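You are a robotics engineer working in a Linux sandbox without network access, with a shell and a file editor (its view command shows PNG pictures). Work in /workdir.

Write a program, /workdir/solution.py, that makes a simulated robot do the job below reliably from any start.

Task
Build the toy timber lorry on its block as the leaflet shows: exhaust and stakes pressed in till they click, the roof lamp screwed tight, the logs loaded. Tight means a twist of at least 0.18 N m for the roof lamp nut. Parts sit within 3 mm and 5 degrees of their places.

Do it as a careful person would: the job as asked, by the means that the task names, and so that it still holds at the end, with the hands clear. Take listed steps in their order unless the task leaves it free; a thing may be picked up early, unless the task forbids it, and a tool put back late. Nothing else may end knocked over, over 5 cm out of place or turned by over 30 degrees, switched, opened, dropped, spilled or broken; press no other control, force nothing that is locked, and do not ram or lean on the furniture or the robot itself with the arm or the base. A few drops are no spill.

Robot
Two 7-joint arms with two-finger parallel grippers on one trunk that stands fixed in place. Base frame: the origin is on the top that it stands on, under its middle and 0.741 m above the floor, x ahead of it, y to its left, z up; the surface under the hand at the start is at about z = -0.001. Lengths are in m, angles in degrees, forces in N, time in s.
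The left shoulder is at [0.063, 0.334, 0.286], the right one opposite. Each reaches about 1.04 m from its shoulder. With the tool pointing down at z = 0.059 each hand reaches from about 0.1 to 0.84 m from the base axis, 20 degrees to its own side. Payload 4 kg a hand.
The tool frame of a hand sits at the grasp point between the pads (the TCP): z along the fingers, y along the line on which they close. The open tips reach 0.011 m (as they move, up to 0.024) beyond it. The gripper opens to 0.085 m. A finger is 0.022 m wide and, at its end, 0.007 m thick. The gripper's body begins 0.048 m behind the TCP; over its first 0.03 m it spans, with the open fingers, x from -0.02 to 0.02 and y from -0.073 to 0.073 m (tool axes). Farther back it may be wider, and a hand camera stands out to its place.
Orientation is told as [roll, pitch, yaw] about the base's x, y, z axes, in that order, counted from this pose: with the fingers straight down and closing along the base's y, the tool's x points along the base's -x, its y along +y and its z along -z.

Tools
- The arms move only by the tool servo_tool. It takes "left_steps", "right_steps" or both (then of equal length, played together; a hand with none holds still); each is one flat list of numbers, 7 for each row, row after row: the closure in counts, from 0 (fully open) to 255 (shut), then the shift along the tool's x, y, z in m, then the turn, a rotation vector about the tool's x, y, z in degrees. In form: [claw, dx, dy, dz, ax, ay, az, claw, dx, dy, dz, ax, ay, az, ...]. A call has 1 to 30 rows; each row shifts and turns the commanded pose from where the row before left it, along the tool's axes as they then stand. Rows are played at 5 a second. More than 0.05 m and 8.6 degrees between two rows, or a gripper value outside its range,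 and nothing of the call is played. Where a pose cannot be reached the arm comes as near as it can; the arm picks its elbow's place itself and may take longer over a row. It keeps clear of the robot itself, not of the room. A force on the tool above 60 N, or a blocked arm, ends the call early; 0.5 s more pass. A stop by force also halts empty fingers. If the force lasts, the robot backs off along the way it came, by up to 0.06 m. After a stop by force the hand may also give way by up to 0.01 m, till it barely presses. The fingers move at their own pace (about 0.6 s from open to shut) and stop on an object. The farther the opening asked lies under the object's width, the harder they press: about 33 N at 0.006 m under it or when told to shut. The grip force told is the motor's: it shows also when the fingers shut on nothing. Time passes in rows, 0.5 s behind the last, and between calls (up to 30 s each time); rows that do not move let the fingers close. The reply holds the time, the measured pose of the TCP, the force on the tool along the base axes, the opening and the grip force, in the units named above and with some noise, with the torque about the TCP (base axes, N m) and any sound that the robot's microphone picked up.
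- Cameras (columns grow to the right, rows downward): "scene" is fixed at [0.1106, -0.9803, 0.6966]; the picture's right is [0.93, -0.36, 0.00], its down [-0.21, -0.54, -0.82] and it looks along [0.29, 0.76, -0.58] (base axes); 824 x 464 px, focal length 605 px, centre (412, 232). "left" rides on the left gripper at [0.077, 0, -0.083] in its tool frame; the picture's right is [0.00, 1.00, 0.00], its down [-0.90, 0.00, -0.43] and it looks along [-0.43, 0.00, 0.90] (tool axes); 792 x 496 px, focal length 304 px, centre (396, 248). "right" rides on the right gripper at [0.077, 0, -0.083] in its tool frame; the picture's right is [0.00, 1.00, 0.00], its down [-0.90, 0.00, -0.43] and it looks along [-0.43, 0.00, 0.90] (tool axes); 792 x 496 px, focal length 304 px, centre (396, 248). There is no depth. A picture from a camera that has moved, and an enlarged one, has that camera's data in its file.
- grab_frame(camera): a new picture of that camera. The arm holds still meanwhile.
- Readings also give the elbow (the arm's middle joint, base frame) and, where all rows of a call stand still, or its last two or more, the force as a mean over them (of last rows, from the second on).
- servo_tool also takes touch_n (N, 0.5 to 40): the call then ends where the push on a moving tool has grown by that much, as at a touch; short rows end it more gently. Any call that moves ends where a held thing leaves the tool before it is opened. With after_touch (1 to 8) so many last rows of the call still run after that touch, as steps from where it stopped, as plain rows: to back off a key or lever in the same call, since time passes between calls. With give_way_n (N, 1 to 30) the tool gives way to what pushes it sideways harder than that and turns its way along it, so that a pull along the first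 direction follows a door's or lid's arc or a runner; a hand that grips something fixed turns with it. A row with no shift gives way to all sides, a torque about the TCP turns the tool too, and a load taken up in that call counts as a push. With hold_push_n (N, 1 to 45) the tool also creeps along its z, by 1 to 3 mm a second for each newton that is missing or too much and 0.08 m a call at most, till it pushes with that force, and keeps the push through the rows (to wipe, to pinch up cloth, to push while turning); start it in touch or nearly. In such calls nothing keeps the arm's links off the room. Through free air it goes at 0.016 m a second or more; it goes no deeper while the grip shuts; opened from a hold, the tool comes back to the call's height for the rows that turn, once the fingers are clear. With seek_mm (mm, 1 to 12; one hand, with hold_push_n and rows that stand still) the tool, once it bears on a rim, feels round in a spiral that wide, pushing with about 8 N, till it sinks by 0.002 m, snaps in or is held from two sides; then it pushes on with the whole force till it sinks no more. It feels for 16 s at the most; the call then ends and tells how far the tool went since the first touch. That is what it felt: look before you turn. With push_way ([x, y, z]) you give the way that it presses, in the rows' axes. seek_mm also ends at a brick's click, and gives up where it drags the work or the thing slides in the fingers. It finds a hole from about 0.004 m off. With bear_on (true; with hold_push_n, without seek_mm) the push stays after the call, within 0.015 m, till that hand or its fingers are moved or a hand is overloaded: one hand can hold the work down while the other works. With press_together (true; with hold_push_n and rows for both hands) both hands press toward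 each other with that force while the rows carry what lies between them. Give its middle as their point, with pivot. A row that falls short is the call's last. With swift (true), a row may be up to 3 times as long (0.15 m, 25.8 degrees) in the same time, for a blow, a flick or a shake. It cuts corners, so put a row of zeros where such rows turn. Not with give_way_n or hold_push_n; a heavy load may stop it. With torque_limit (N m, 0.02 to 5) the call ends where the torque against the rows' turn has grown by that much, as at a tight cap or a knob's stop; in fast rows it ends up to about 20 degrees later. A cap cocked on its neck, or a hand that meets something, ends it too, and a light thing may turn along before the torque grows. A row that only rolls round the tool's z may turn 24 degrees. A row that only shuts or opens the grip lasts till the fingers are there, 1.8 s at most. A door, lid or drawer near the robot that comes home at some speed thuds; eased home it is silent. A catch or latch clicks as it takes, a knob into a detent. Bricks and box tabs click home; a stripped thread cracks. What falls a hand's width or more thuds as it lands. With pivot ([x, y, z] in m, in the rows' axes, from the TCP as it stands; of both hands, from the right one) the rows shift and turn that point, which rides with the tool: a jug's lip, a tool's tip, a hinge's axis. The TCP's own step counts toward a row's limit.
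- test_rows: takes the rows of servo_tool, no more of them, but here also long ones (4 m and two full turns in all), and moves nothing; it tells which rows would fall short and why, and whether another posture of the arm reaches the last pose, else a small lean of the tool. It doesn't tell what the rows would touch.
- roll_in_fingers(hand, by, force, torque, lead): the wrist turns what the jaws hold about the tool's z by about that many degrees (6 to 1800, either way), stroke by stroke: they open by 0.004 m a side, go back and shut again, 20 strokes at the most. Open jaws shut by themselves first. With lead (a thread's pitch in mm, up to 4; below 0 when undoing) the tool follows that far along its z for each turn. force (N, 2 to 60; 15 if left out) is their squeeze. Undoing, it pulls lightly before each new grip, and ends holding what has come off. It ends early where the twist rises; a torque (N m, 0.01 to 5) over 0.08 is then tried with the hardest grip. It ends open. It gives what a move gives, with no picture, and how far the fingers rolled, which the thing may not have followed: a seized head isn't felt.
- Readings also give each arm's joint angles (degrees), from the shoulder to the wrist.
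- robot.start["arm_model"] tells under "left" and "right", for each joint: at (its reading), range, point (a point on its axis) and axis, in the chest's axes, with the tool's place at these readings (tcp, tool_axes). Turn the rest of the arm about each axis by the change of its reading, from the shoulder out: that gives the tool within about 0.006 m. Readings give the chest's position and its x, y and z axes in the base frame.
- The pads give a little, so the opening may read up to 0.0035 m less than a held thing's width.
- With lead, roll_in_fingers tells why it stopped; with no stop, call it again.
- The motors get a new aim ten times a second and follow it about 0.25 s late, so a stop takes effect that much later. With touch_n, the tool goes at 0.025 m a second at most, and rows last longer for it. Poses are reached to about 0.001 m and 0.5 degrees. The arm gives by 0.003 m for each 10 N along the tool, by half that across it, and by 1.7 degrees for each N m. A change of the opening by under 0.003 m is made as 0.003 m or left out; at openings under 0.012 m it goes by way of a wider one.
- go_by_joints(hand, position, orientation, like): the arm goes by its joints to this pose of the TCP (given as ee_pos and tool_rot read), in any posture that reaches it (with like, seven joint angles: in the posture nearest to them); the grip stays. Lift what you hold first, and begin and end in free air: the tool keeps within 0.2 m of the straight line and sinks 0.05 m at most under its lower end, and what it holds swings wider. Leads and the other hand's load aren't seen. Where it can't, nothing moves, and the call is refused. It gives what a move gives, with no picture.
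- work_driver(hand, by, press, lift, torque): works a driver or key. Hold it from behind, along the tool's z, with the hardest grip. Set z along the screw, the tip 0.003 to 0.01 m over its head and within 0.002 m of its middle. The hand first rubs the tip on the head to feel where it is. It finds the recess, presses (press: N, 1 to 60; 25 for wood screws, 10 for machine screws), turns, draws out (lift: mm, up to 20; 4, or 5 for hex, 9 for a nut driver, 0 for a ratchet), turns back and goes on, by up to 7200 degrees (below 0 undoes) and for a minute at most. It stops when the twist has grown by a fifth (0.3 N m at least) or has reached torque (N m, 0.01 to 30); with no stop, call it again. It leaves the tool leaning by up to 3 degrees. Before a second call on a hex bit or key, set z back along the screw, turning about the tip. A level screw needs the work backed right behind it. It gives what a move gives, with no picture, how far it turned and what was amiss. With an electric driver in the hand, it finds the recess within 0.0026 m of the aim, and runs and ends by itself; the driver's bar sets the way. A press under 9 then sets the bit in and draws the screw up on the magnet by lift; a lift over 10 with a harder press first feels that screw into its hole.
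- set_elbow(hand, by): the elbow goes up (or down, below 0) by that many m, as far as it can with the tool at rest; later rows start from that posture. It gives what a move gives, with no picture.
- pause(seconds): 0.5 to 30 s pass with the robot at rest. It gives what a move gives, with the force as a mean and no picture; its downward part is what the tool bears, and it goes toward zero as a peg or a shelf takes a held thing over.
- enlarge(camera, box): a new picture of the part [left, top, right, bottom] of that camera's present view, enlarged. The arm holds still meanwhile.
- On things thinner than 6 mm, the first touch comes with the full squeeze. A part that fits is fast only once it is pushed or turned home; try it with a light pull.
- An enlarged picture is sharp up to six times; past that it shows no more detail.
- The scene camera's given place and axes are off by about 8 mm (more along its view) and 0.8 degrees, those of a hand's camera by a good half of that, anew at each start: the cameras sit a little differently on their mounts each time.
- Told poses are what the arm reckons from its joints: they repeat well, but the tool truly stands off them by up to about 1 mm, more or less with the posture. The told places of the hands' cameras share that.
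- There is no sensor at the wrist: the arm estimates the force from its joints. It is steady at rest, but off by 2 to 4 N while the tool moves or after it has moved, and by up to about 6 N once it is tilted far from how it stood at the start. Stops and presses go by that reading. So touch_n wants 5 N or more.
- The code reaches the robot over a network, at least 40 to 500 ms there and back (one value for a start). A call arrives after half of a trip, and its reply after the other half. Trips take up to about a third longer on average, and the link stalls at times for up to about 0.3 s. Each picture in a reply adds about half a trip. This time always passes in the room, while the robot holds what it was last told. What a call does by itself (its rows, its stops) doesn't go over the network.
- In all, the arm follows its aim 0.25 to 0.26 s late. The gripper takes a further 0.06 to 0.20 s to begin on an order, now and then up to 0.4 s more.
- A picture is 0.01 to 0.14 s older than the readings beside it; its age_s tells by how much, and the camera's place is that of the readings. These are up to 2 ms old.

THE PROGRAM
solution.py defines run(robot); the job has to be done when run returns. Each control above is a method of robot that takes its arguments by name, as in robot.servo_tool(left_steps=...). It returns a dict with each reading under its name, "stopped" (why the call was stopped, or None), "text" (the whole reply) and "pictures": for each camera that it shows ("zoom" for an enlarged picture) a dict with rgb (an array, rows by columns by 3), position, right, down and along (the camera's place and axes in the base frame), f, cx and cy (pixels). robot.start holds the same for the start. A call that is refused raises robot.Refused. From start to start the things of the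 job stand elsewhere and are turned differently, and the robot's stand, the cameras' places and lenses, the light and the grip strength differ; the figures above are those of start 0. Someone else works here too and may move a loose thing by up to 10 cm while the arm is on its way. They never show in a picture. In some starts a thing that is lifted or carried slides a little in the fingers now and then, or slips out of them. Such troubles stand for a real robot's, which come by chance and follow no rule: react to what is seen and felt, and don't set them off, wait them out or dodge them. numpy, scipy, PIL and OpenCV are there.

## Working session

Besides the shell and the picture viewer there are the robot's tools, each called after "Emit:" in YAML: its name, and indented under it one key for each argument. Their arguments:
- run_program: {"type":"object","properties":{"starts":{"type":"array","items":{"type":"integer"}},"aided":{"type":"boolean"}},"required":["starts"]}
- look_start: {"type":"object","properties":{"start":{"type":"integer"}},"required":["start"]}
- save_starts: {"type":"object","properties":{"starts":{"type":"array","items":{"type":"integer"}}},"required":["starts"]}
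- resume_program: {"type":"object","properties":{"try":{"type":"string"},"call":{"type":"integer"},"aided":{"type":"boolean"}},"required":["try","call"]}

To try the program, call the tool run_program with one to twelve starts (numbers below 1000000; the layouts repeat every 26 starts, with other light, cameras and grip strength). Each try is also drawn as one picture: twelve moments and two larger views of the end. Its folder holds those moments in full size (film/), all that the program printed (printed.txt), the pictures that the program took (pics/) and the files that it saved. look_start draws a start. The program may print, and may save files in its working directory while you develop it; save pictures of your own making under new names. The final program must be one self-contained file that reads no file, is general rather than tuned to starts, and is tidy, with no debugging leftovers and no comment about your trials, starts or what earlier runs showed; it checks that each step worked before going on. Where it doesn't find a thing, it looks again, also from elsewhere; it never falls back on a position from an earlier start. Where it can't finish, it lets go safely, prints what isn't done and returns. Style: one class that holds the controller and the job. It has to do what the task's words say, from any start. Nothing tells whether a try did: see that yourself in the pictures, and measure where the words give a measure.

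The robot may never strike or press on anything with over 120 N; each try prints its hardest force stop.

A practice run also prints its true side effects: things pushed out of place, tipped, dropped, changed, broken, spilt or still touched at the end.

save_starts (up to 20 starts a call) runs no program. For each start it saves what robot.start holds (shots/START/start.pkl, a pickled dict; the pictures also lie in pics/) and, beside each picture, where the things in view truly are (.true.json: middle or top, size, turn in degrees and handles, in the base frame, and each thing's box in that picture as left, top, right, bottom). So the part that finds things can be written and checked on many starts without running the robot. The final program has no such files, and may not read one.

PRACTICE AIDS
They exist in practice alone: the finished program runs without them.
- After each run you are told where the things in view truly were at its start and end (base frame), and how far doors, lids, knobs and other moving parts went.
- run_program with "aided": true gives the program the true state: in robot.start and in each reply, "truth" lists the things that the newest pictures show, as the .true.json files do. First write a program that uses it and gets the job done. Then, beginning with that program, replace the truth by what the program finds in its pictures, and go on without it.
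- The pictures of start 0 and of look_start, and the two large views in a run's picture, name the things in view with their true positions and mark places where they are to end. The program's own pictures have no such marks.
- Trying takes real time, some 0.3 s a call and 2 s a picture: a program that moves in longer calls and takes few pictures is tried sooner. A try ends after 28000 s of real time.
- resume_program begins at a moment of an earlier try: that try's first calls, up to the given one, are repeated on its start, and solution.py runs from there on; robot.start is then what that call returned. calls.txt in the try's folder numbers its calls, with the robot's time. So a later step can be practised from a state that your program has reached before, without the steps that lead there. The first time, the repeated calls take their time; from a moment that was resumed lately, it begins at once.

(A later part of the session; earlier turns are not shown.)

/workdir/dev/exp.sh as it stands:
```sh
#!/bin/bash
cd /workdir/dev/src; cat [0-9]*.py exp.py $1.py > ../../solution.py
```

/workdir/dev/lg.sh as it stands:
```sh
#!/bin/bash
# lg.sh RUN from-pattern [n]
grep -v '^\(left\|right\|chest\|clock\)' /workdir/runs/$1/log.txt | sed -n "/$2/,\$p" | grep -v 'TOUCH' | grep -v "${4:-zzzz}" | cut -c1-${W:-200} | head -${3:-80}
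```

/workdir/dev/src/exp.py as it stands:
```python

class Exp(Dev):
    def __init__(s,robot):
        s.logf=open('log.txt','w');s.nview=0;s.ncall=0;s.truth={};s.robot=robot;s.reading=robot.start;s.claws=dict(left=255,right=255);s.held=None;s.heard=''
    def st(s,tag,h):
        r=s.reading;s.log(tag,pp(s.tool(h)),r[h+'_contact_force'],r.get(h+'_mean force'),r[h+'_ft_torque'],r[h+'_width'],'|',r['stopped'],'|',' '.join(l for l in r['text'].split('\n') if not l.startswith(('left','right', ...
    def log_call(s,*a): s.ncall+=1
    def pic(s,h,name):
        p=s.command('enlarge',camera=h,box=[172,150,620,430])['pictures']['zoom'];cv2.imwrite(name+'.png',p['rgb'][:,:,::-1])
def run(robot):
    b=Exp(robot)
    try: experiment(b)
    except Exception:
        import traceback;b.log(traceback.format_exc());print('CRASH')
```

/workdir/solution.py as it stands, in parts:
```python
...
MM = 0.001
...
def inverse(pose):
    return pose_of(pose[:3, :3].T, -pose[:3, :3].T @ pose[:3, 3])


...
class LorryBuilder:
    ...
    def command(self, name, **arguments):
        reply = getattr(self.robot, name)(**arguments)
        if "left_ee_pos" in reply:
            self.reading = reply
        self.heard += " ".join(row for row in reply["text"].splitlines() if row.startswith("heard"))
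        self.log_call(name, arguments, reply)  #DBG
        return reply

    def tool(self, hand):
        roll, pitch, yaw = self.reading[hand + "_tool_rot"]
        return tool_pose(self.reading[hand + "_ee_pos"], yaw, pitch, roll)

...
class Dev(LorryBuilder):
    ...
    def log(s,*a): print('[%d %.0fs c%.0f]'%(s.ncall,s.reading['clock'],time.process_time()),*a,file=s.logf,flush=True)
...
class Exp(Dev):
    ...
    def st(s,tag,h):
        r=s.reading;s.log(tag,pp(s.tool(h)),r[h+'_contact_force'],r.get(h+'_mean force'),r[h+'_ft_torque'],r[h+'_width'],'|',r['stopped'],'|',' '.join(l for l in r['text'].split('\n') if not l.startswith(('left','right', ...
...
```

View /workdir/runs/015_start2/film.png

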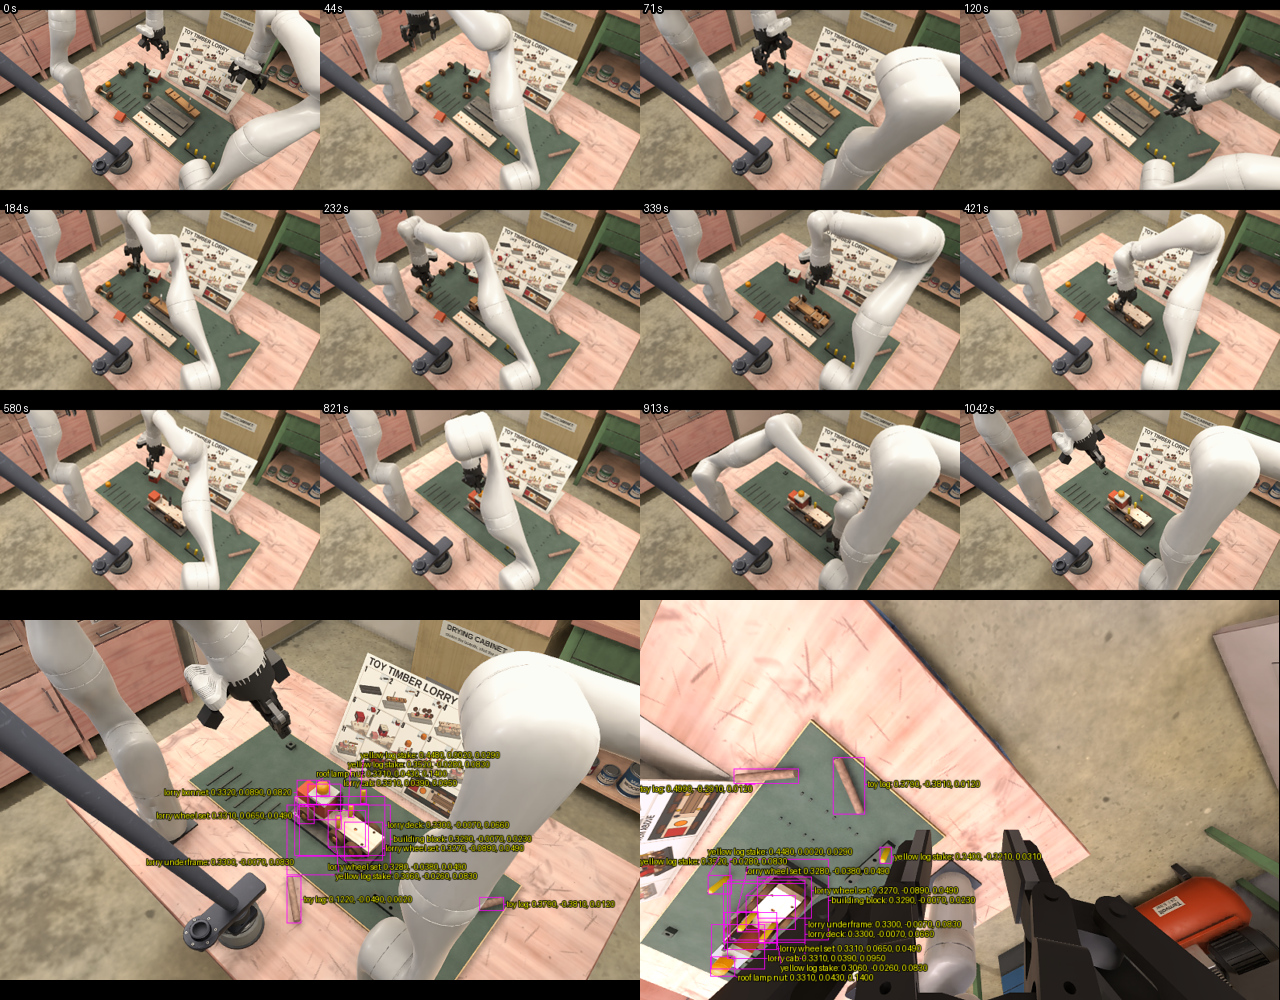

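```bash
cd /workdir/dev; W=170 ./lg.sh 015_start2 'STEP deck' 150 'plan\|refit'
```

```text
[166 323s c23] === STEP deck [0.    0.    0.052]
[182 355s c25] gripped deck width 57.9 of 58.0 off (0.2 0.6 -0.3 | -0.1 -0.2 -0.1) 30.4
[187 361s c25] in hand deck (-0.2 0.0 0.1 | 0.3 0.3 0.2) 0.93
[187 361s c25] lorry (-0.0 0.9 0.3 | -0.3 -0.2 -0.2) 0.74
[187 361s c25] host underframe (0.0 0.1 30.0 | 0.0 -0.0 0.0)
[191 365s c25] in hand deck (0.0 -0.0 -0.0 | 0.0 0.0 -0.0) 0.94
[191 365s c25] lorry (0.1 -0.1 0.0 | -0.1 -0.1 -0.0) 0.74
[191 365s c25] host underframe (0.0 0.0 30.0 | 0.0 -0.0 0.0)
[194 372s c25]   > servo_tool | stopped in row 18 (right hand): the force on the tool changed by as much as was asked | 
[194 372s c25]   down (0.3 0.3 -65.6 | 0.0 0.1 0.0) [2.5, -0.9, 2.7]
[197 376s c25]   > servo_tool | stopped in row 6 (right hand): the force on the tool changed by as much as was asked | 
[197 376s c25]   down (-0.3 0.7 -65.4 | 0.0 0.1 0.0) [-0.6, -0.9, 3.3]
[200 380s c25]   > servo_tool | stopped in row 6 (right hand): the force on the tool changed by as much as was asked | 
[200 380s c25]   down (-0.3 0.6 -65.5 | 0.1 0.3 0.0) [2.0, 0.1, 3.0]
[203 384s c25]   > servo_tool | stopped in row 5 (right hand): the force on the tool changed by as much as was asked | 
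[203 384s c25]   down (-0.1 0.4 -64.7 | 0.1 0.3 0.0) [0.4, 0.8, 0.6]
[206 388s c25]   > servo_tool | stopped in row 5 (right hand): the force on the tool changed by as much as was asked | 
[206 388s c25]   down (0.6 0.8 -65.5 | -0.1 -0.1 0.2) [1.2, 1.9, 1.8]
[209 392s c25]   > servo_tool | stopped in row 6 (right hand): the force on the tool changed by as much as was asked | 
[209 392s c25]   down (-0.2 0.5 -65.4 | -0.2 -0.1 0.0) [-0.2, -0.3, 2.7]
[213 397s c25] in hand deck (-0.1 0.0 0.0 | -0.0 0.3 0.0) 0.93
[213 397s c25] lorry (-0.1 -0.5 0.1 | -0.0 -0.0 -0.0) 0.77
[213 397s c25] host underframe (-0.0 0.1 30.0 | 0.0 -0.0 0.0)
[217 401s c25] in hand deck (0.0 -0.0 -0.1 | 0.1 0.0 -0.0) 0.94
[217 401s c26] lorry (0.0 -0.0 0.0 | -0.0 -0.0 -0.0) 0.77
[217 401s c26] host underframe (-0.0 0.0 30.0 | 0.0 -0.0 0.0)
[220 408s c26]   > servo_tool | stopped in row 17 (right hand): the force on the tool changed by as much as was asked | 
[220 408s c26]   down (-0.7 0.1 -65.4 | -0.1 0.3 -0.0) [0.4, 0.9, 4.0]
[224 421s c26]   > servo_tool | stopped in row 17 (right hand): the force on the tool changed by as much as was asked | 
[224 421s c26]   down (-0.3 0.9 -0.7 | -0.1 -0.0 -0.0) [1.6, -0.2, 3.1]
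[226 422s c26] in hand deck (0.1 -0.0 -0.1 | 0.0 -0.1 -0.0) 0.85
[231 428s c26] PLACED deck (0.2 0.0 1.0 | 0.1 0.0 0.0) 0.95
[231 428s c26] === STEP exhaust [ 0.009 -0.019  0.054]
[245 454s c26] gripped exhaust width 14.1 of 14.0 off (0.4 0.3 -0.6 | -0.1 0.1 -0.3) 30.4
[250 464s c26] in hand exhaust (-1.2 0.2 0.6 | 0.0 0.6 -0.0) 0.76
[250 464s c26] lorry (-0.2 -0.3 0.1 | 0.5 0.2 0.0) 0.90
[250 464s c27] host deck (-0.2 -0.1 52.2 | 0.0 0.0 -0.1)
[254 468s c27] in hand exhaust (0.1 -0.1 -0.1 | -0.1 -0.0 0.0) 0.80
[254 468s c27] lorry (-0.2 -0.1 0.4 | 0.1 0.1 0.0) 0.89
[254 468s c27] host deck (-0.1 0.0 52.2 | -0.0 0.1 -0.1)
[257 474s c27]   > servo_tool | stopped in row 10 (left hand): the force on the tool changed by as much as was asked | 
[257 474s c27]   down (0.2 -0.2 -9.2 | -0.0 -0.1 -0.3) [0.4, -0.2, 1.4]
[257 474s c27]   rim error -0.8
[261 480s c27]   > servo_tool | stopped in row 9 (left hand): the force on the tool changed by as much as was asked | 
[261 480s c27]   down (0.1 -0.3 -8.7 | 0.1 -0.0 -0.2) [0.9, 0.4, 0.9]
[264 485s c27]   > servo_tool | stopped in row 14 (left hand): the force on the tool changed by as much as was asked | 
[264 485s c27]   down (0.3 -0.7 -1.1 | -0.2 0.4 0.3) [1.1, 0.4, 1.2]
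[265 486s c27]   push 2 (-0.0 -0.3 -0.9 | -0.0 0.4 0.3) [1.2, 0.5, 6.1] 
[266 488s c27]   HEARD ['heard: snap']
[266 488s c27]   push 5 (-0.4 -0.0 0.2 | 0.1 0.4 0.2) [0.8, 3.4, 17.4] heard: snap
[272 494s c27] PLACED exhaust (0.1 0.3 -0.6 | -0.4 -0.1 0.0) 0.89
[272 494s c27] === STEP bonnet [0.096 0.    0.064]
[289 539s c29] gripped bonnet width 44.0 of 43.9 off (-0.1 0.3 -0.4 | -0.1 -0.1 0.1) 30.2
[295 548s c29] in hand bonnet (-1.2 -0.0 9.4 | 0.3 0.5 0.1) 0.87
[295 548s c29] lorry (-0.1 1.4 0.4 | 0.3 -0.2 0.1) 0.92
[295 548s c29] host deck (-0.0 -0.0 52.0 | 0.0 -0.0 0.0)
[299 553s c29] in hand bonnet (-0.0 -0.0 -0.0 | -0.1 0.0 -0.1) 0.94
[299 553s c29] lorry (0.2 0.2 -0.3 | 0.1 -0.1 0.0) 0.84
[299 553s c29] host deck (-0.0 0.1 52.0 | -0.0 0.0 -0.0)
[302 558s c29]   > servo_tool | stopped in row 9 (right hand): the force on the tool changed by as much as was asked | 
[302 558s c29]   down (1.7 -0.4 -6.2 | -0.3 0.0 -0.1) [-0.3, 0.0, 3.1]
[305 564s c29]   down (-1.4 0.0 0.6 | 0.1 -0.1 0.5) [-0.1, -0.6, 7.2]
[307 565s c29] in hand bonnet (-0.0 -0.0 -0.0 | 0.0 0.1 0.0) 0.95
[312 571s c29] PLACED bonnet (-0.3 0.4 -0.3 | -0.6 0.3 -0.2) 0.90
[312 571s c29] === STEP cab [0.045 0.    0.064]
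[325 590s c31] gripped cab width 56.8 of 57.2 off (-0.6 -0.0 0.1 | 0.0 0.2 -0.1) 31.2
[330 596s c31] in hand cab (-0.5 0.0 -0.1 | 0.3 -0.2 0.2) 0.92
[330 596s c31] lorry (-0.0 -0.3 0.4 | -0.2 0.1 0.2) 0.79
[330 596s c31] host deck (-0.1 -0.0 52.0 | 0.0 -0.0 -0.1)
[334 600s c31] in hand cab (0.0 -0.0 -0.0 | -0.2 -0.1 -0.0) 0.88
[334 600s c31] lorry (-0.4 -0.3 -0.1 | -0.2 0.0 0.0) 0.80
[334 600s c31] host deck (0.2 0.1 52.1 | 0.0 -0.0 -0.1)
[337 608s c31]   > servo_tool | stopped in row 20 (right hand): the force on the tool changed by as much as was asked | 
[337 608s c31]   down (0.9 -0.4 -52.0 | 0.1 0.0 0.2) [-0.9, 0.4, 2.5]
[340 612s c31]   > servo_tool | stopped in row 6 (right hand): the force on the tool changed by as much as was asked | 
[340 612s c31]   down (0.4 0.0 -52.1 | 0.1 -0.1 -0.3) [-1.5, 0.9, 2.5]
[343 616s c31]   > servo_tool | stopped in row 6 (right hand): the force on the tool changed by as much as was asked | 
[343 616s c31]   down (0.4 0.7 -52.0 | 0.1 -0.1 0.2) [1.5, -0.9, 4.4]
[346 620s c31]   > servo_tool | stopped in row 6 (right hand): the force on the tool changed by as much as was asked | 
[346 620s c31]   down (0.4 -0.4 -52.1 | -0.1 0.1 0.1) [-0.5, -1.0, 2.6]
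[349 624s c31]   > servo_tool | stopped in row 6 (right hand): the force on the tool changed by as much as was asked | 
[349 624s c31]   down (0.3 0.1 -52.1 | -0.2 0.0 0.2) [0.9, 0.8, 2.6]
[352 628s c31]   > servo_tool | stopped in row 6 (right hand): the force on the tool changed by as much as was asked | 
[352 628s c31]   down (0.1 -0.3 -52.0 | -0.2 0.0 0.2) [-0.3, 0.5, 2.8]
[356 632s c31] in hand cab (0.0 0.0 -0.1 | 0.1 0.1 0.0) 0.93
[356 632s c31] lorry (0.2 0.3 -0.3 | -0.1 0.0 0.1) 0.80
[356 632s c31] host deck (0.0 -0.0 52.0 | 0.0 -0.0 -0.2)
[360 636s c32] in hand cab (-0.0 -0.0 0.0 | -0.1 -0.1 -0.0) 0.93
[360 636s c32] lorry (-0.2 -0.4 -0.0 | -0.1 -0.0 0.0) 0.80
[360 636s c32] host deck (0.2 0.1 52.1 | 0.0 -0.0 -0.1)
[363 644s c32]   > servo_tool | stopped in row 19 (right hand): the force on the tool changed by as much as was asked | 
[363 644s c32]   down (0.6 0.3 -52.2 | 0.0 0.2 0.2) [-0.4, 1.2, 2.7]
[366 648s c32]   > servo_tool | stopped in row 5 (right hand): the force on the tool changed by as much as was asked | 
[366 648s c32]   down (-0.2 0.5 -52.1 | -0.1 0.1 -0.3) [1.7, 0.5, 1.2]
[369 652s c32]   > servo_tool | stopped in row 4 (right hand): the force on the tool changed by as much as was asked | 
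[369 652s c32]   down (0.2 0.0 -52.3 | 0.1 0.1 -0.3) [0.1, -0.6, 4.5]
[372 656s c32]   > servo_tool | stopped in row 7 (right hand): the force on the tool changed by as much as was asked | 
[372 656s c32]   down (0.4 -0.6 -52.4 | -0.2 0.2 0.2) [1.2, 0.5, 2.4]
[375 660s c32]   > servo_tool | stopped in row 7 (right hand): the force on the tool changed by as much as was asked | 
[375 660s c32]   down (-0.0 0.6 -52.3 | -0.2 -0.1 -0.2) [0.0, 1.0, 4.2]
[378 664s c32]   > servo_tool | stopped in row 6 (right hand): the force on the tool changed by as much as was asked | 
[378 664s c32]   down (0.1 0.3 -52.4 | 0.0 0.1 0.0) [-0.9, 2.3, 3.8]
[381 668s c32]   > servo_tool | stopped in row 7 (right hand): the force on the tool changed by as much as was asked | 
[381 668s c32]   down (0.4 0.2 -52.3 | -0.1 0.1 0.0) [2.9, -0.8, 0.4]
[384 672s c32]   > servo_tool | stopped in row 6 (right hand): the force on the tool changed by as much as was asked | 
[384 672s c32]   down (0.7 -0.1 -52.4 | -0.3 0.3 0.0) [1.1, 1.7, 1.7]
[387 676s c32]   > servo_tool | stopped in row 7 (right hand): the force on the tool changed by as much as was asked | 
[387 676s c32]   down (0.6 0.0 -52.2 | -0.1 0.2 0.0) [0.8, -0.2, 3.4]
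[390 681s c32]   > servo_tool | stopped in row 6 (right hand): the force on the tool changed by as much as was asked | 
[390 681s c32]   down (0.7 -0.1 -52.6 | 0.0 -0.1 0.0) [1.6, 0.5, 2.3]
[393 685s c32]   > servo_tool | stopped in row 7 (right hand): the force on the tool changed by as much as was asked | 
[393 685s c32]   down (0.6 -0.6 -52.1 | -0.3 0.5 -0.1) [-1.1, 2.4, 1.9]
[396 689s c32]   > servo_tool | stopped in row 6 (right hand): the force on the tool changed by as much as was asked | 
[396 689s c32]   down (-0.2 0.1 -52.3 | -0.1 -0.1 -0.1) [0.4, -4.0, 3.2]
[400 694s c32] in hand cab (-0.0 0.0 -0.0 | 0.1 0.1 0.0) 0.94
[400 694s c32] lorry (0.6 0.5 -0.1 | -0.1 0.0 -0.1) 0.80
[400 694s c32] host deck (0.1 -0.0 52.0 | 0.0 -0.0 -0.2)
[404 698s c32] in hand cab (0.0 -0.0 -0.0 | -0.1 -0.2 -0.1) 0.90
[404 698s c32] lorry (0.1 -0.6 0.0 | -0.1 -0.0 0.0) 0.80
[404 698s c32] host deck (0.2 0.1 52.1 | 0.0 -0.0 -0.1)
[407 705s c32]   > servo_tool | stopped in row 19 (right hand): the force on the tool changed by as much as was asked | 
[407 705s c32]   down (0.6 0.1 -52.4 | -0.0 0.0 0.3) [-0.1, 0.4, 3.6]
[410 708s c32]   > servo_tool | stopped in row 5 (right hand): the force on the tool changed by as much as was asked | 
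[410 708s c32]   down (0.9 0.7 -52.4 | -0.0 0.0 0.3) [3.0, -1.6, 3.1]
[413 713s c32]   > servo_tool | stopped in row 7 (right hand): the force on the tool changed by as much as was asked | 
[413 713s c32]   down (0.5 -0.2 -52.6 | -0.0 -0.2 -0.1) [0.3, -0.7, 1.6]
[416 717s c32]   > servo_tool | stopped in row 5 (right hand): the force on the tool changed by as much as was asked | 
[416 717s c32]   down (-0.2 -0.5 -52.6 | -0.0 0.3 0.4) [0.8, -1.7, 4.0]
[419 721s c32]   > servo_tool | stopped in row 6 (right hand): the force on the tool changed by as much as was asked | 
[419 721s c32]   down (1.0 0.4 -52.7 | 0.1 -0.3 -0.1) [1.7, -2.5, 2.6]
[423 732s c32]   > servo_tool | stopped in row 6 (right hand): the force on the tool changed by as much as was asked | 
[423 732s c32]   down (0.4 -0.1 -7.1 | -0.2 -0.1 -0.1) [-0.2, -0.2, 1.9]
[426 737s c32]   > servo_tool | stopped in row 13 (right hand): the force on the tool changed by as much as was asked | 
[426 737s c32]   down (-0.0 0.1 0.6 | -0.2 -0.1 -0.1) [0.9, -0.7, 3.4]
[428 739s c32] in hand cab (0.0 -0.0 -0.1 | -0.1 -0.0 -0.0) 0.77
[433 744s c32] PLACED cab (-0.4 -0.4 -0.4 | 0.2 0.2 0.1) 0.94
[433 744s c32] === STEP nut [0.05  0.    0.118]
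[445 766s c38] gripped nut width 29.6 of 30.0 off (-0.2 -0.3 0.2 | -0.3 0.1 0.3) 30.7
[450 776s c38] in hand nut (-0.6 0.2 -0.1 | 0.5 1.1 0.1) 0.88
[450 776s c38] lorry (-0.6 -1.4 -0.8 | 0.0 0.2 0.1) 0.77
[450 776s c38] host cab (45.7 -0.0 64.0 | -0.0 -0.1 -0.0)
[454 780s c38] in hand nut (-0.2 0.2 0.1 | 0.5 -0.1 0.1) 0.81
[454 780s c38] lorry (0.1 0.5 -0.0 | 0.1 0.2 -0.0) 0.79
[454 780s c38] host cab (45.5 -0.1 64.1 | -0.0 -0.1 -0.2)
[457 785s c38]   > servo_tool | stopped in row 10 (right hand): the force on the tool changed by as much as was asked | 
[457 785s c38]   down (2.0 0.4 -7.9 | 0.3 0.2 -0.3) [-0.7, -0.5, 3.6]
[458 821s c38]   > roll_in_fingers | the grip shut on nothing | 
[458 821s c38] clock: 820.6
fingers rolled: 260.0
strokes: 2
```

```bash
cd /workdir/runs; ls; for r in 013* 014* 016* 017*; do echo == $r; cut -c1-330 $r/log.txt | head -42; done; grep 'plan deck' 015_start2/log.txt | tail -1
```

```text
003_start0
004_start0
005_start0
006_start1
006_start10
006_start11
006_start2
007_start3
007_start7
008_start7
009_start7
010_start0
011_start0
011_start1
011_start10
011_start11
011_start2
011_start3
011_start4
011_start5
011_start6
011_start7
011_start8
011_start9
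012_start2
013_start2
014_start2
015_start2
016_start2
017_start2
== 013_start2
[0 385s c1] start (328.6 9.9 159.1 | 179.9 -0.1 88.1) [-0.5, 0.3, 2.0] None [-0.11, -0.03, 0.13] 0.0579 | None | 
[3 388s c1] over 0 0 (329.4 10.0 146.9 | 179.9 -0.1 88.1) [0.9, -0.2, 0.8] None [-0.07, 0.06, 0.02] 0.0579 | None | 
[5 392s c1]     rel (0.4 -0.0 16.5 | -0.1 0.2 -0.1) [0.2, -2.8, 7.1] [0.44, 0.33, 0.17]
[8 395s c1] over 0.6 0 (328.7 10.3 146.2 | 179.9 0.0 88.1) [0.4, -1.8, 0.1] None [0.02, 0.03, -0.15] 0.0579 | None | 
[10 399s c1]     rel (0.4 0.2 16.7 | 0.0 0.1 0.0) [1.9, -0.3, 3.8] [0.1, 0.45, 0.08]
[13 402s c1] over -0.6 0 (329.0 9.6 145.8 | 179.9 -0.1 88.1) [0.7, -0.1, -1.0] None [0.15, 0.18, 0.11] 0.0579 | None | 
[15 405s c1]     rel (-0.7 -0.0 18.2 | 0.0 0.0 0.0) [0.5, 0.5, 0.8] [0.14, 0.22, 0.01]
[18 408s c1] over 0 0.6 (328.6 10.3 146.5 | 179.9 -0.1 87.6) [0.1, -1.2, -0.6] None [0.16, 0.14, 0.06] 0.0579 | None | 
[20 412s c1]     rel (-0.1 0.9 19.2 | 0.0 0.0 -0.1) [1.5, 1.2, 2.8] [0.04, 0.3, 0.13]
[23 415s c1] over 0 -0.6 (328.2 9.9 146.3 | 179.9 -0.1 88.2) [1.3, 0.7, -0.4] None [-0.11, 0.15, 0.03] 0.0579 | None | 
[25 418s c1]     rel (-0.0 -0.3 17.0 | -0.1 0.3 -0.1) [0.4, -0.2, 5.4] [-0.03, 0.04, 0.11]
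[28 421s c1] over 0.6 0.6 (329.0 10.5 146.6 | 179.6 0.1 88.3) [1.7, -2.5, -0.9] None [0.17, 0.4, 0.13] 0.0579 | None | 
[30 425s c1]     rel (0.8 0.1 16.6 | 0.0 -0.1 -0.3) [-0.6, -2.5, 6.1] [0.29, 0.12, 0.13]
[33 428s c1] over -0.6 -0.6 (327.5 9.5 145.3 | 179.7 0.2 87.8) [0.1, -1.8, 0.8] None [0.37, -0.03, 0.08] 0.0579 | None | 
[35 431s c1]     rel (-1.0 0.1 18.1 | 0.1 0.2 -0.1) [-0.9, 1.0, -1.0] [-0.02, -0.07, 0.2]
[38 434s c1] over 0.6 -0.6 (328.0 10.7 146.0 | -179.7 0.1 88.1) [2.2, -0.4, 0.9] None [0.07, 0.3, -0.06] 0.0579 | None | 
[40 437s c1]     rel (0.5 -0.2 16.6 | 0.0 0.4 0.0) [0.6, -1.5, 5.3] [0.25, 0.17, 0.27]
[43 440s c1] over -0.6 0.6 (329.0 8.6 146.5 | 180.0 0.1 88.1) [1.0, 1.0, 0.0] None [0.09, 0.49, 0.11] 0.0579 | None | 
[45 444s c1]     rel (-0.7 0.4 19.5 | 0.1 0.1 0.2) [-0.1, 0.0, 0.7] [0.15, 0.07, 0.15]
== 014_start2
[0 385s c0] start (328.6 9.9 159.1 | 179.9 -0.1 88.1) [-0.5, 0.3, 2.0] None [-0.11, -0.03, 0.13] 0.0579 | None | 
[4 390s c0] over 0.8 -0.3 (328.9 10.1 145.1 | 179.8 -0.2 88.0) [0.1, -2.3, 3.3] None [-0.12, 0.11, 0.13] 0.0579 | None | 
[4 390s c0]     rel (0.2 0.3 14.0 | -0.1 0.1 0.1)
[5 405s c0] seek (330.4 9.7 138.9 | 179.8 -0.1 87.8) [0.6, -0.6, 1.4] [0.28, -1.05, 5.29] [0.12, 0.45, 0.02] 0.0579 | stopped in row 3 (right hand): it sank and bears again, or is held from two sides; the commanded pose is now the measured one | the right tool went since the first touch: [0.002, -0.0007, 0.0002] stopped in row 3
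[5 405s c0]     rel (-0.2 1.8 20.2 | -0.1 -0.0 0.3)
[10 412s c0] over 1.5 0 (329.0 10.9 146.3 | 179.8 -0.4 88.2) [0.3, -0.2, 6.1] None [0.01, 0.32, 0.26] 0.0579 | None | 
[10 412s c0]     rel (1.0 0.3 12.8 | -0.1 0.3 -0.1)
[11 416s c0] seek (329.4 10.1 138.5 | 179.6 0.9 88.2) [3.0, -0.2, 2.6] [0.71, -0.49, 4.89] [0.2, 0.61, 0.11] 0.0579 | stopped in row 3 (right hand): it sank and bears again, or is held from two sides; the commanded pose is now the measured one | the right tool went since the first touch: [0.0004, -0.0008, -0.0077] stopped in row
[11 416s c0]     rel (0.2 0.8 20.6 | -0.3 -1.0 -0.1)
[16 422s c0] over 0 -1.5 (327.6 9.9 145.0 | -179.8 -0.1 87.7) [0.5, -0.2, 2.2] None [0.14, 0.09, 0.13] 0.0579 | None | 
[16 422s c0]     rel (-0.1 -1.0 14.1 | 0.3 -0.0 0.4)
[17 425s c0] seek (328.1 10.4 138.5 | 180.0 0.4 88.0) [0.6, -0.2, 2.7] [1.08, -0.54, 3.54] [0.02, 0.12, 0.14] 0.0579 | stopped in row 3 (right hand): it sank and bears again, or is held from two sides; the commanded pose is now the measured one | the right tool went since the first touch: [0.0005, 0.0002, -0.0061] stopped in row
[17 425s c0]     rel (0.4 -0.6 20.6 | 0.1 -0.5 0.1)
[22 431s c1] over -2.5 1 (329.5 7.1 145.3 | 180.0 -0.1 88.1) [1.7, 1.2, 1.2] None [-0.12, 0.33, 0.19] 0.0579 | None | 
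[22 431s c1]     rel (-2.8 1.0 13.8 | 0.1 0.0 -0.0)
[23 438s c1] seek (328.7 10.7 136.8 | 179.8 -0.8 88.9) [0.2, -1.0, 3.7] [1.28, -0.93, 5.4] [0.16, 0.04, 0.16] 0.0579 | stopped in row 3 (right hand): it sank and bears again, or is held from two sides; the commanded pose is now the measured one | the right tool went since the first touch: [-0.0009, 0.0031, -0.0068] stopped in ro
[23 438s c1]     rel (0.8 0.0 22.3 | -0.1 0.7 -0.8)
[28 445s c1] over 0 2.5 (330.9 9.3 144.8 | 179.8 -0.1 88.0) [1.4, 0.8, 1.4] None [0.0, 0.2, 0.13] 0.0579 | None | 
[28 445s c1]     rel (-0.5 2.3 14.3 | -0.1 -0.0 0.1)
[29 448s c1] seek (330.0 10.3 137.1 | 179.8 -0.3 88.1) [1.0, 0.6, 3.7] [0.14, -0.09, 5.05] [-0.02, 0.27, 0.16] 0.0579 | stopped in row 3 (right hand): it sank and bears again, or is held from two sides; the commanded pose is now the measured one | the right tool went since the first touch: [-0.0011, 0.001, -0.0055] stopped in ro
[29 448s c1]     rel (0.4 1.3 22.0 | -0.1 0.2 0.0)
== 016_start2
[0 385s c0] start (328.6 9.9 159.1 | 179.9 -0.1 88.1) [-0.5, 0.3, 2.0] None [-0.11, -0.03, 0.13] 0.0579 | None | 
[0 385s c0] Traceback (most recent call last):
  File "solution.py", line 1869, in run
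    try: experiment(b)
         ~~~~~~~~~~^^^
  File "solution.py", line 1873, in experiment
    h='right';T=b.tool(h);b.st('start',h);b.pic(h,'a');S=raised(T,-.081)
                                          ~~~~~^^^^^^^
  File "solution.py", line 1866, in pic
    p=s.command('enlarge',camera=h,box=[172,150,620,430])['pictures']['zoom'];cv2.imwrite(name+'.png',p['rgb'][:,:,::-1])
      ~~~~~~~~~^^^^^^^^^^^^^^^^^^^^^^^^^^^^^^^^^^^^^^^^^^
  File "solution.py", line 948, in command
    self.heard += " ".join(row for row in reply["text"].splitlines() if row.startswith("heard"))
    ^^^^^^^^^^
AttributeError: 'Exp' object has no attribute 'heard'. Did you mean: 'held'?

== 017_start2
[0 385s c0] start (328.6 9.9 159.1 | 179.9 -0.1 88.1) [-0.5, 0.3, 2.0] None [-0.11, -0.03, 0.13] 0.0579 | None | 
[4 389s c0]   down (-0.5 0.1 -64.5 | -0.1 0.1 0.0) [0.5, 0.9, 2.4]
[5 396s c0]   stroked [1. 0. 0.] (0.5 -0.2 -64.4 | -0.1 0.0 -0.0) [0.1, -2.1, 5.9]
[6 397s c0]   then (0.5 -0.2 -64.1 | -0.1 0.1 0.0) [0.5, 1.2, 3.3]
[7 403s c0]   stroked [0. 1. 0.] (0.6 -0.1 -64.2 | -0.1 -0.1 -0.0) [0.3, -3.4, 1.5]
[8 404s c0]   then (0.6 -0.3 -64.1 | -0.2 -0.0 0.1) [1.6, -2.0, 1.3]
[11 408s c0]   down (-0.2 0.3 -64.9 | -0.1 -0.2 -0.4) [0.9, -3.4, 1.1]
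[12 414s c0]   stroked [1. 0. 0.] (1.6 0.4 -64.4 | -0.1 0.2 0.2) [0.1, -6.0, 3.1]
[13 416s c0]   then (1.1 0.3 -64.0 | -0.1 0.3 0.2) [-0.5, -4.6, 2.2]
[14 422s c0]   stroked [0. 1. 0.] (1.5 0.5 -64.2 | -0.1 -0.1 -0.0) [-0.3, -6.2, 4.4]
[15 423s c0]   then (1.5 0.2 -63.9 | -0.1 -0.1 -0.1) [-0.3, -4.0, 0.8]
[18 428s c0]   down (0.0 1.0 -63.7 | 0.3 0.1 0.1) [1.3, 0.6, 2.4]
[19 434s c0]   stroked [1. 0. 0.] (0.0 -2.1 -64.0 | -0.1 -0.1 -0.0) [4.4, 1.0, 6.2]
[20 436s c0]   then (-0.1 -1.1 -63.0 | 0.0 0.0 -0.1) [0.8, 1.5, 1.6]
[21 441s c0]   stroked [0. 1. 0.] (0.2 -2.1 -63.1 | 0.0 0.0 0.0) [1.6, 0.4, 1.1]
[22 443s c0]   then (0.2 -2.1 -63.1 | 0.0 0.0 0.0) [1.3, 0.0, 1.1]
[25 447s c0]   down (1.1 -0.3 -64.6 | 0.0 0.2 0.0) [2.1, 0.7, -0.3]
[26 453s c0]   stroked [1. 0. 0.] (-0.5 0.3 -63.3 | 0.0 0.4 0.0) [1.0, 4.5, -0.4]
[27 455s c0]   then (-0.5 0.1 -62.0 | 0.0 0.1 0.0) [0.1, 2.9, 1.8]
[28 461s c0]   stroked [0. 1. 0.] (-1.9 0.7 -64.5 | 0.0 -0.2 -0.1) [-0.5, 2.7, 0.9]
[29 463s c0]   then (-0.6 0.4 -61.1 | -0.1 0.3 0.0) [1.1, 1.7, 2.0]
[29 463s c0] PASSED
[32 468s c0]   down (0.4 -0.6 -62.8 | -0.0 0.3 0.3) [-0.3, -0.6, 2.3]
[33 474s c0]   stroked [1. 0. 0.] (-0.3 2.8 -62.9 | 0.1 0.2 -0.3) [-3.5, -1.1, 5.5]
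[34 476s c0]   then (-0.5 2.2 -62.2 | 0.0 0.4 -0.3) [0.2, -0.2, 1.4]
[35 482s c0]   stroked [0. 1. 0.] (0.4 3.5 -62.6 | 0.1 -0.2 0.1) [-1.1, 0.0, 2.8]
[36 484s c0]   then (0.4 1.6 -62.3 | 0.1 -0.0 0.1) [0.2, -1.1, 1.7]
[39 488s c0]   down (-0.1 -0.3 -62.6 | -0.2 -0.2 -0.0) [2.1, -1.3, 3.0]
[40 494s c0]   stroked [1. 0. 0.] (0.7 1.1 -60.8 | 0.1 0.2 -0.1) [0.7, 0.4, 1.7]
[41 495s c0]   then (0.9 0.4 -60.4 | -0.2 -0.4 -0.0) [1.8, 0.0, 1.5]
[41 495s c0] PASSED
[44 501s c0]   down (0.3 1.0 -62.2 | 0.1 0.3 -0.1) [1.3, 0.9, 3.8]
[45 508s c0]   stroked [1. 0. 0.] (0.3 -0.8 -61.9 | -0.4 0.1 0.1) [2.4, -0.9, 3.8]
[46 509s c0]   then (0.1 -0.7 -61.9 | -0.0 -0.1 0.2) [1.5, -0.2, 3.7]
[46 509s c0] PASSED
[49 513s c0]   down (-0.1 -0.3 -62.1 | -0.4 -0.0 0.1) [1.5, -2.0, 3.0]
[50 519s c1]   stroked [1. 0. 0.] (1.2 0.2 -62.0 | 0.1 0.1 0.1) [-0.9, -5.9, 4.4]
[51 521s c1]   then (1.2 0.2 -61.9 | 0.1 0.2 0.1) [-1.2, -6.5, 6.7]
[51 521s c1] PASSED
[177 346s c25] plan deck right 2.7 grip (21.0 0.0 22.3 | 180.0 0.0 0.0) pick (221.9 17.2 25.7 | -180.0 -0.0 88.5) put (329.6 14.5 76.9 | -179.7 0.0 88.4) 72
```

```bash
cd /workdir/dev; cat > src/e2.py <<'EOF'
def experiment(b):
    h='right';T=b.tool(h);b.st('start',h)
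    def rows(R,**k):
        r=b.command('servo_tool',**{h+'_steps':np.ravel([[255,x*MM,y*MM,z*MM,0,0,0] for x,y,z in R]).tolist()},**k);return r
    def rel(): 
        d=inverse(T)@b.tool(h);return '%5.1f %5.1f %5.1f F %s'%(*(d[:3,3]*1e3),(T[:3,:3].T@b.reading[h+'_contact_force']).round(1))
    for i in range(3): rows([(0,0,0)]);b.log('zero',rel())
    c=np.zeros(3)
    for ax in range(2):
        for s in [1]*5+[-1]*10+[1]*5:
            d=np.eye(3)[ax]*s*.3;c+=d;rows([d]);b.log('cmd',c.round(1),rel())
    b.command('pause',seconds=2);b.log('pause',rel())
    for i in range(4):
        rows([(0,0,-3),(0,0,-3)]);b.log('up',rel());rows([(0,0,1)]*6);b.log('down',rel())
    for i in range(4):
        rows([(2,0,0),(-2,0,0)] if i%2 else [(0,2,0),(0,-2,0)]);b.log('there and back',rel())
    r=rows([(0,0,1)]*25,touch_n=6);b.log('touch',rel(),r['stopped'])
    for i in range(3): rows([(0,0,0)]);b.log('zero',rel())
    rows([(0,0,1)]);b.log('+1',rel())
    for i in range(2): rows([(0,0,0)]);b.log('zero',rel())
    rows([(0,0,-3)]);b.log('-3',rel())
    for ax in range(2):
        c=np.zeros(3)
        for s in [1]*5+[-1]*10+[1]*5:
            d=np.eye(3)[ax]*s*.5;c+=d;rows([d]);b.log('core cmd',c.round(1),rel())
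EOF
./exp.sh e2; cd ..; python -c "exec(open('solution.py').read())"
```

```text
(no output)
```

Emit:
resume_program:
  try: "012_start2"
  call: 209

```text
start 2: the program ran to its end; ended at 487 s after 104 calls; force stops 0; side effects: tlorry deck is still touched; picture: runs/018_start2/film.png
truly, at the start (base frame, m): building block middle [0.329, -0.007, 0.023], turned -92.0 degrees; lorry underframe middle [0.434, -0.012, 0.053], turned 82.0 degrees; lorry wheel set middle [0.371, 0.177, 0.027], turned -50.0 degrees; lorry wheel set middle [0.412, 0.382, 0.027], turned -86.0 degrees; lorry wheel set middle [0.208, 0.341, 0.027], turned -174.0 degrees; lorry deck middle [0.222, -0.004, 0.014], turned -92.0 degrees; lorry bonnet middle [0.161, 0.169, 0.013], turned 12.0 degrees; lorry cab middle [0.476, 0.216, 0.031], turned -73.0 degrees; toy log middle [0.379, -0.381, 0.012], turned -33.0 degrees; toy log middle [0.122, -0.049, 0.002], turned 52.0 degrees; toy log middle [0.499, -0.291, 0.012], turned -130.0 degrees; roof lamp nut middle [0.267, 0.382, 0.016], turned -30.0 degrees; yellow log stake middle [0.244, -0.189, 0.031], turned -92.0 degrees; yellow log stake middle [0.243, -0.233, 0.031], turned -92.0 degrees; yellow log stake middle [0.242, -0.277, 0.031], turned -92.0 degrees; yellow log stake middle [0.24, -0.321, 0.031], turned -92.0 degrees
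truly, at the end (base frame, m): building block middle [0.329, -0.007, 0.023], turned -92.0 degrees; lorry underframe middle [0.329, -0.007, 0.084], turned -92.0 degrees; lorry wheel set middle [0.331, 0.065, 0.049], turned -92.0 degrees; lorry wheel set middle [0.325, -0.089, 0.049], turned -92.0 degrees; lorry wheel set middle [0.327, -0.037, 0.049], turned -92.0 degrees; lorry deck middle [0.328, -0.007, 0.133], turned -92.0 degrees; lorry bonnet middle [0.161, 0.169, 0.013], turned 12.0 degrees; lorry cab middle [0.476, 0.216, 0.031], turned -73.0 degrees; toy log middle [0.379, -0.381, 0.012], turned -33.0 degrees; toy log middle [0.122, -0.049, 0.002], turned 52.0 degrees; toy log middle [0.499, -0.291, 0.012], turned -130.0 degrees; roof lamp nut middle [0.267, 0.382, 0.016], turned -30.0 degrees; yellow log stake middle [0.244, -0.189, 0.031], turned -92.0 degrees; yellow log stake middle [0.243, -0.233, 0.031], turned -92.0 degrees; yellow log stake middle [0.242, -0.277, 0.031], turned -92.0 degrees; yellow log stake middle [0.24, -0.321, 0.031], turned -92.0 degrees
```

```bash
cd /workdir/runs; cut -c1-250 018*/log.txt | sed 's/^\[[^]]*\] //'
```

```text
start (328.6 9.9 159.1 | 179.9 -0.1 88.1) [-0.5, 0.3, 2.0] None [-0.11, -0.03, 0.13] 0.0579 | None | 
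zero  -0.1   0.0  -0.0 F [ 0.3 -0.4 -2. ]
zero  -0.1  -0.1   0.1 F [ 0.3 -0.5 -2. ]
zero  -0.1  -0.1   0.1 F [ 0.3 -0.5 -2. ]
cmd [0.3 0.  0. ]  -0.1  -0.1   0.1 F [ 0.3 -0.5 -2. ]
cmd [0.6 0.  0. ]  -0.1  -0.1   0.1 F [ 0.3 -0.4 -2. ]
cmd [0.9 0.  0. ]  -0.1  -0.1   0.1 F [ 0.3 -0.5 -2. ]
cmd [1.2 0.  0. ]  -0.1  -0.1   0.1 F [ 0.4 -0.5 -2.1]
cmd [1.5 0.  0. ]   1.3  -0.1   0.6 F [-0.6 -0.9 -1.2]
cmd [1.2 0.  0. ]   1.3  -0.0   0.4 F [-0.6 -0.9 -1.3]
cmd [0.9 0.  0. ]   0.5  -0.0  -0.1 F [-0.7  1.2  0.1]
cmd [0.6 0.  0. ]  -0.1  -0.7   0.3 F [ 0.2  2.3 -0.7]
cmd [0.3 0.  0. ]  -0.9   0.3   0.6 F [-0.3  1.3 -0.3]
cmd [-0.  0.  0.]  -0.9   0.2   0.6 F [-0.3  1.3 -0.3]
cmd [-0.3  0.   0. ]  -0.9   0.2   0.5 F [-0.2  1.2 -0.3]
cmd [-0.6  0.   0. ]  -0.9   0.2   0.6 F [-0.3  1.3 -0.3]
cmd [-0.9  0.   0. ]  -1.4  -0.7   0.8 F [-0.1  0.1  0.8]
cmd [-1.2  0.   0. ]  -1.4  -0.7   0.8 F [-0.2  0.1  0.8]
cmd [-1.5  0.   0. ]  -2.2   0.1  -0.2 F [0.  0.5 0.9]
cmd [-1.2  0.   0. ]  -2.2   0.1  -0.1 F [0.1 0.6 0.8]
cmd [-0.9  0.   0. ]  -2.2  -0.0   0.2 F [0.  0.5 0.9]
cmd [-0.6  0.   0. ]  -1.4  -0.8   0.7 F [0.7 0.2 1.3]
cmd [-0.3  0.   0. ]  -1.4  -0.8   0.8 F [0.7 0.1 1.3]
cmd [-0.  0.  0.]  -1.0   0.0   1.1 F [ 0.5 -0.8 -0.4]
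cmd [-0.   0.3  0. ]  -1.1   0.1   1.0 F [ 0.6 -0.8 -0.4]
cmd [-0.   0.6  0. ]  -1.1   0.1   1.0 F [ 0.5 -0.8 -0.4]
cmd [-0.   0.9  0. ]  -1.1   0.1   1.0 F [ 0.5 -0.7 -0.4]
cmd [-0.   1.2  0. ]  -0.9   1.1   0.8 F [ 0.9 -0.8  0.8]
cmd [-0.   1.5  0. ]  -0.9   0.9   1.0 F [ 0.5 -0.6  0.3]
cmd [-0.   1.2  0. ]  -0.9   0.9   1.0 F [ 0.5 -0.6  0.3]
cmd [-0.   0.9  0. ]  -0.9   0.9   1.0 F [ 0.5 -0.5  0.3]
cmd [-0.   0.6  0. ]  -0.9   0.9   1.0 F [ 0.5 -0.7  0.3]
cmd [-0.   0.3  0. ]  -0.9   0.9   1.0 F [ 0.5 -0.6  0.3]
cmd [-0. -0.  0.]  -0.6  -0.6   1.0 F [-1.1  0.8  0.2]
cmd [-0.  -0.3  0. ]  -0.6  -0.5   1.0 F [-1.1  0.7  0.2]
cmd [-0.  -0.6  0. ]  -0.7  -0.5   1.0 F [-1.1  0.7  0.2]
cmd [-0.  -0.9  0. ]  -0.7  -0.5   1.0 F [-1.1  0.7  0.1]
cmd [-0.  -1.2  0. ]  -1.5  -1.4   0.2 F [-0.8  1.2 -1.5]
cmd [-0.  -1.5  0. ]  -0.6  -2.1   0.6 F [-0.6  1.2 -2.8]
cmd [-0.  -1.2  0. ]  -0.6  -2.1   0.6 F [-0.7  1.2 -2.9]
cmd [-0.  -0.9  0. ]  -1.4  -1.2   0.7 F [ 0.6  1.4 -1.9]
cmd [-0.  -0.6  0. ]  -1.4  -1.3   0.7 F [ 0.6  1.4 -2. ]
cmd [-0.  -0.3  0. ]  -0.7  -0.5   1.1 F [-1.1  0.5 -1.4]
cmd [-0. -0.  0.]  -0.7  -0.5   1.0 F [-1.1  0.5 -1.4]
pause  -0.7  -0.5   1.0 F [-1.1  0.5 -1.4]
up  -1.0  -0.8  -5.5 F [1.6 0.1 0.7]
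down  -0.5  -0.2   0.7 F [-1.5  2.  -1.3]
up  -1.0  -0.6  -5.0 F [-0.1  1.9 -0.9]
down  -0.5   0.1   0.6 F [-1.1  1.2 -1.2]
up  -0.6  -0.4  -5.2 F [-0.7  2.1 -0.2]
down  -1.0  -0.5   0.6 F [-1.4  1.9 -0.8]
up  -0.8  -0.1  -5.0 F [0.5 0.5 0.5]
down  -0.7   0.1   0.5 F [ 0.8  0.2 -1.3]
there and back  -0.9  -0.3   0.7 F [ 0.7 -0.  -0.5]
there and back  -1.0  -0.2   0.1 F [ 1.2  0.6 -1.6]
there and back  -0.9  -0.2   0.8 F [ 0.7 -0.6 -1.9]
there and back  -1.0  -0.2   0.1 F [ 0.9 -0.7 -0.4]
touch  -0.7  -0.2  16.5 F [-0.7  2.2 -2.5] stopped in row 19 (right hand): the force on the tool changed by as much as was asked; the commanded pose now lies on the row's line, as far along as the tool got
zero  -0.6  -0.2  16.6 F [-0.6  2.2 -2.3]
zero  -0.6  -0.2  16.6 F [-0.5  2.2 -2.3]
zero  -0.6  -0.2  16.6 F [-0.4  2.2 -2.2]
+1  -0.6  -0.2  16.6 F [-1.   1.8 -4.3]
zero  -0.6  -0.2  16.6 F [-0.9  1.9 -4.4]
zero  -0.6  -0.2  16.6 F [-0.8  1.9 -4.4]
-3  -0.8  -0.2  14.8 F [ 1.2 -0.1 -0.9]
core cmd [0.5 0.  0. ]  -0.9  -0.2  14.6 F [ 1.2 -0.4 -0.9]
core cmd [1. 0. 0.]   0.2  -0.0  14.9 F [-0.3  0.  -1.1]
core cmd [1.5 0.  0. ]   0.3  -0.0  14.9 F [-0.3  0.1 -0.8]
core cmd [2. 0. 0.]   0.3  -0.0  14.9 F [-0.3  0.1 -0.8]
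core cmd [2.5 0.  0. ]   0.5   0.1  14.4 F [-2.6  0.2 -0.3]
core cmd [2. 0. 0.]   0.5   0.1  14.4 F [-2.5  0.2 -0.3]
core cmd [1.5 0.  0. ]   0.5  -0.1  14.7 F [-0.3 -0.2 -0.8]
core cmd [1. 0. 0.]   0.5   0.1  14.7 F [ 0.2 -0.1 -0.7]
core cmd [0.5 0.  0. ]  -0.3  -0.1  14.3 F [1.1 1.4 0.6]
core cmd [0. 0. 0.]  -0.1  -0.2  14.4 F [1.2 1.5 0.6]
core cmd [-0.5  0.   0. ]  -1.4  -0.2  14.5 F [2.3 0.6 1. ]
core cmd [-1.  0.  0.]  -1.4  -0.3  14.5 F [2.3 0.7 0.9]
core cmd [-1.5  0.   0. ]  -1.6  -0.3  14.6 F [4.4 1.2 1.9]
core cmd [-2.  0.  0.]  -1.6  -0.3  14.6 F [4.2 1.1 1.7]
core cmd [-2.5  0.   0. ]  -1.6  -0.3  14.6 F [4.2 1.1 1.7]
core cmd [-2.  0.  0.]  -1.6  -0.3  14.6 F [4.2 1.1 1.7]
core cmd [-1.5  0.   0. ]  -1.6  -0.3  14.6 F [4.1 1.1 1.7]
core cmd [-1.  0.  0.]  -1.6  -0.3  14.8 F [2.2 1.1 0.9]
core cmd [-0.5  0.   0. ]  -1.6  -0.3  14.8 F [2.  1.1 1.1]
core cmd [0. 0. 0.]  -1.6  -0.3  14.8 F [1.8 1.2 1. ]
core cmd [0.  0.5 0. ]  -0.9   0.4  14.3 F [0.  0.9 2. ]
core cmd [0. 1. 0.]  -0.9   0.4  14.6 F [0.  0.9 2.1]
core cmd [0.  1.5 0. ]  -0.9   1.3  14.8 F [ 0.4 -0.5 -0. ]
core cmd [0. 2. 0.]  -0.8   1.0  14.8 F [ 0.4  0.1 -0.2]
core cmd [0.  2.5 0. ]  -0.7   2.4  15.0 F [-0.2 -0.2 -1. ]
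core cmd [0. 2. 0.]  -0.8   2.3  15.1 F [-0.2 -0.2 -0.7]
core cmd [0.  1.5 0. ]  -0.7   0.8  14.5 F [-0.4  1.8 -0.8]
core cmd [0. 1. 0.]  -0.8   0.7  14.7 F [-0.4  1.8 -0.9]
core cmd [0.  0.5 0. ]  -0.8   0.7  14.6 F [-0.3  1.7 -0.8]
core cmd [0. 0. 0.]  -0.7  -0.6  14.9 F [ 0.8  0.9 -0.4]
core cmd [ 0.  -0.5  0. ]  -0.7  -0.6  14.9 F [ 0.6  1.  -0.6]
core cmd [ 0. -1.  0.]  -0.7  -0.6  14.9 F [ 0.7  1.  -0.5]
core cmd [ 0.  -1.5  0. ]  -0.9  -2.0  14.1 F [-0.4  1.3 -0.8]
core cmd [ 0. -2.  0.]  -0.9  -1.8  14.3 F [-0.1  1.4 -0.8]
core cmd [ 0.  -2.5  0. ]  -1.5  -2.5  14.9 F [ 0.6  1.3 -0.5]
core cmd [ 0. -2.  0.]  -1.5  -2.4  14.9 F [ 0.4  1.4 -0.5]
core cmd [ 0.  -1.5  0. ]  -0.8  -1.6  15.0 F [-0.1  1.1  0.5]
core cmd [ 0. -1.  0.]  -0.9  -1.6  15.0 F [0.1 1.1 0.6]
core cmd [ 0.  -0.5  0. ]  -1.0  -0.8  14.7 F [0.5 0.7 0.1]
core cmd [0. 0. 0.]  -1.0  -1.0  14.9 F [0.5 0.7 0.3]
```

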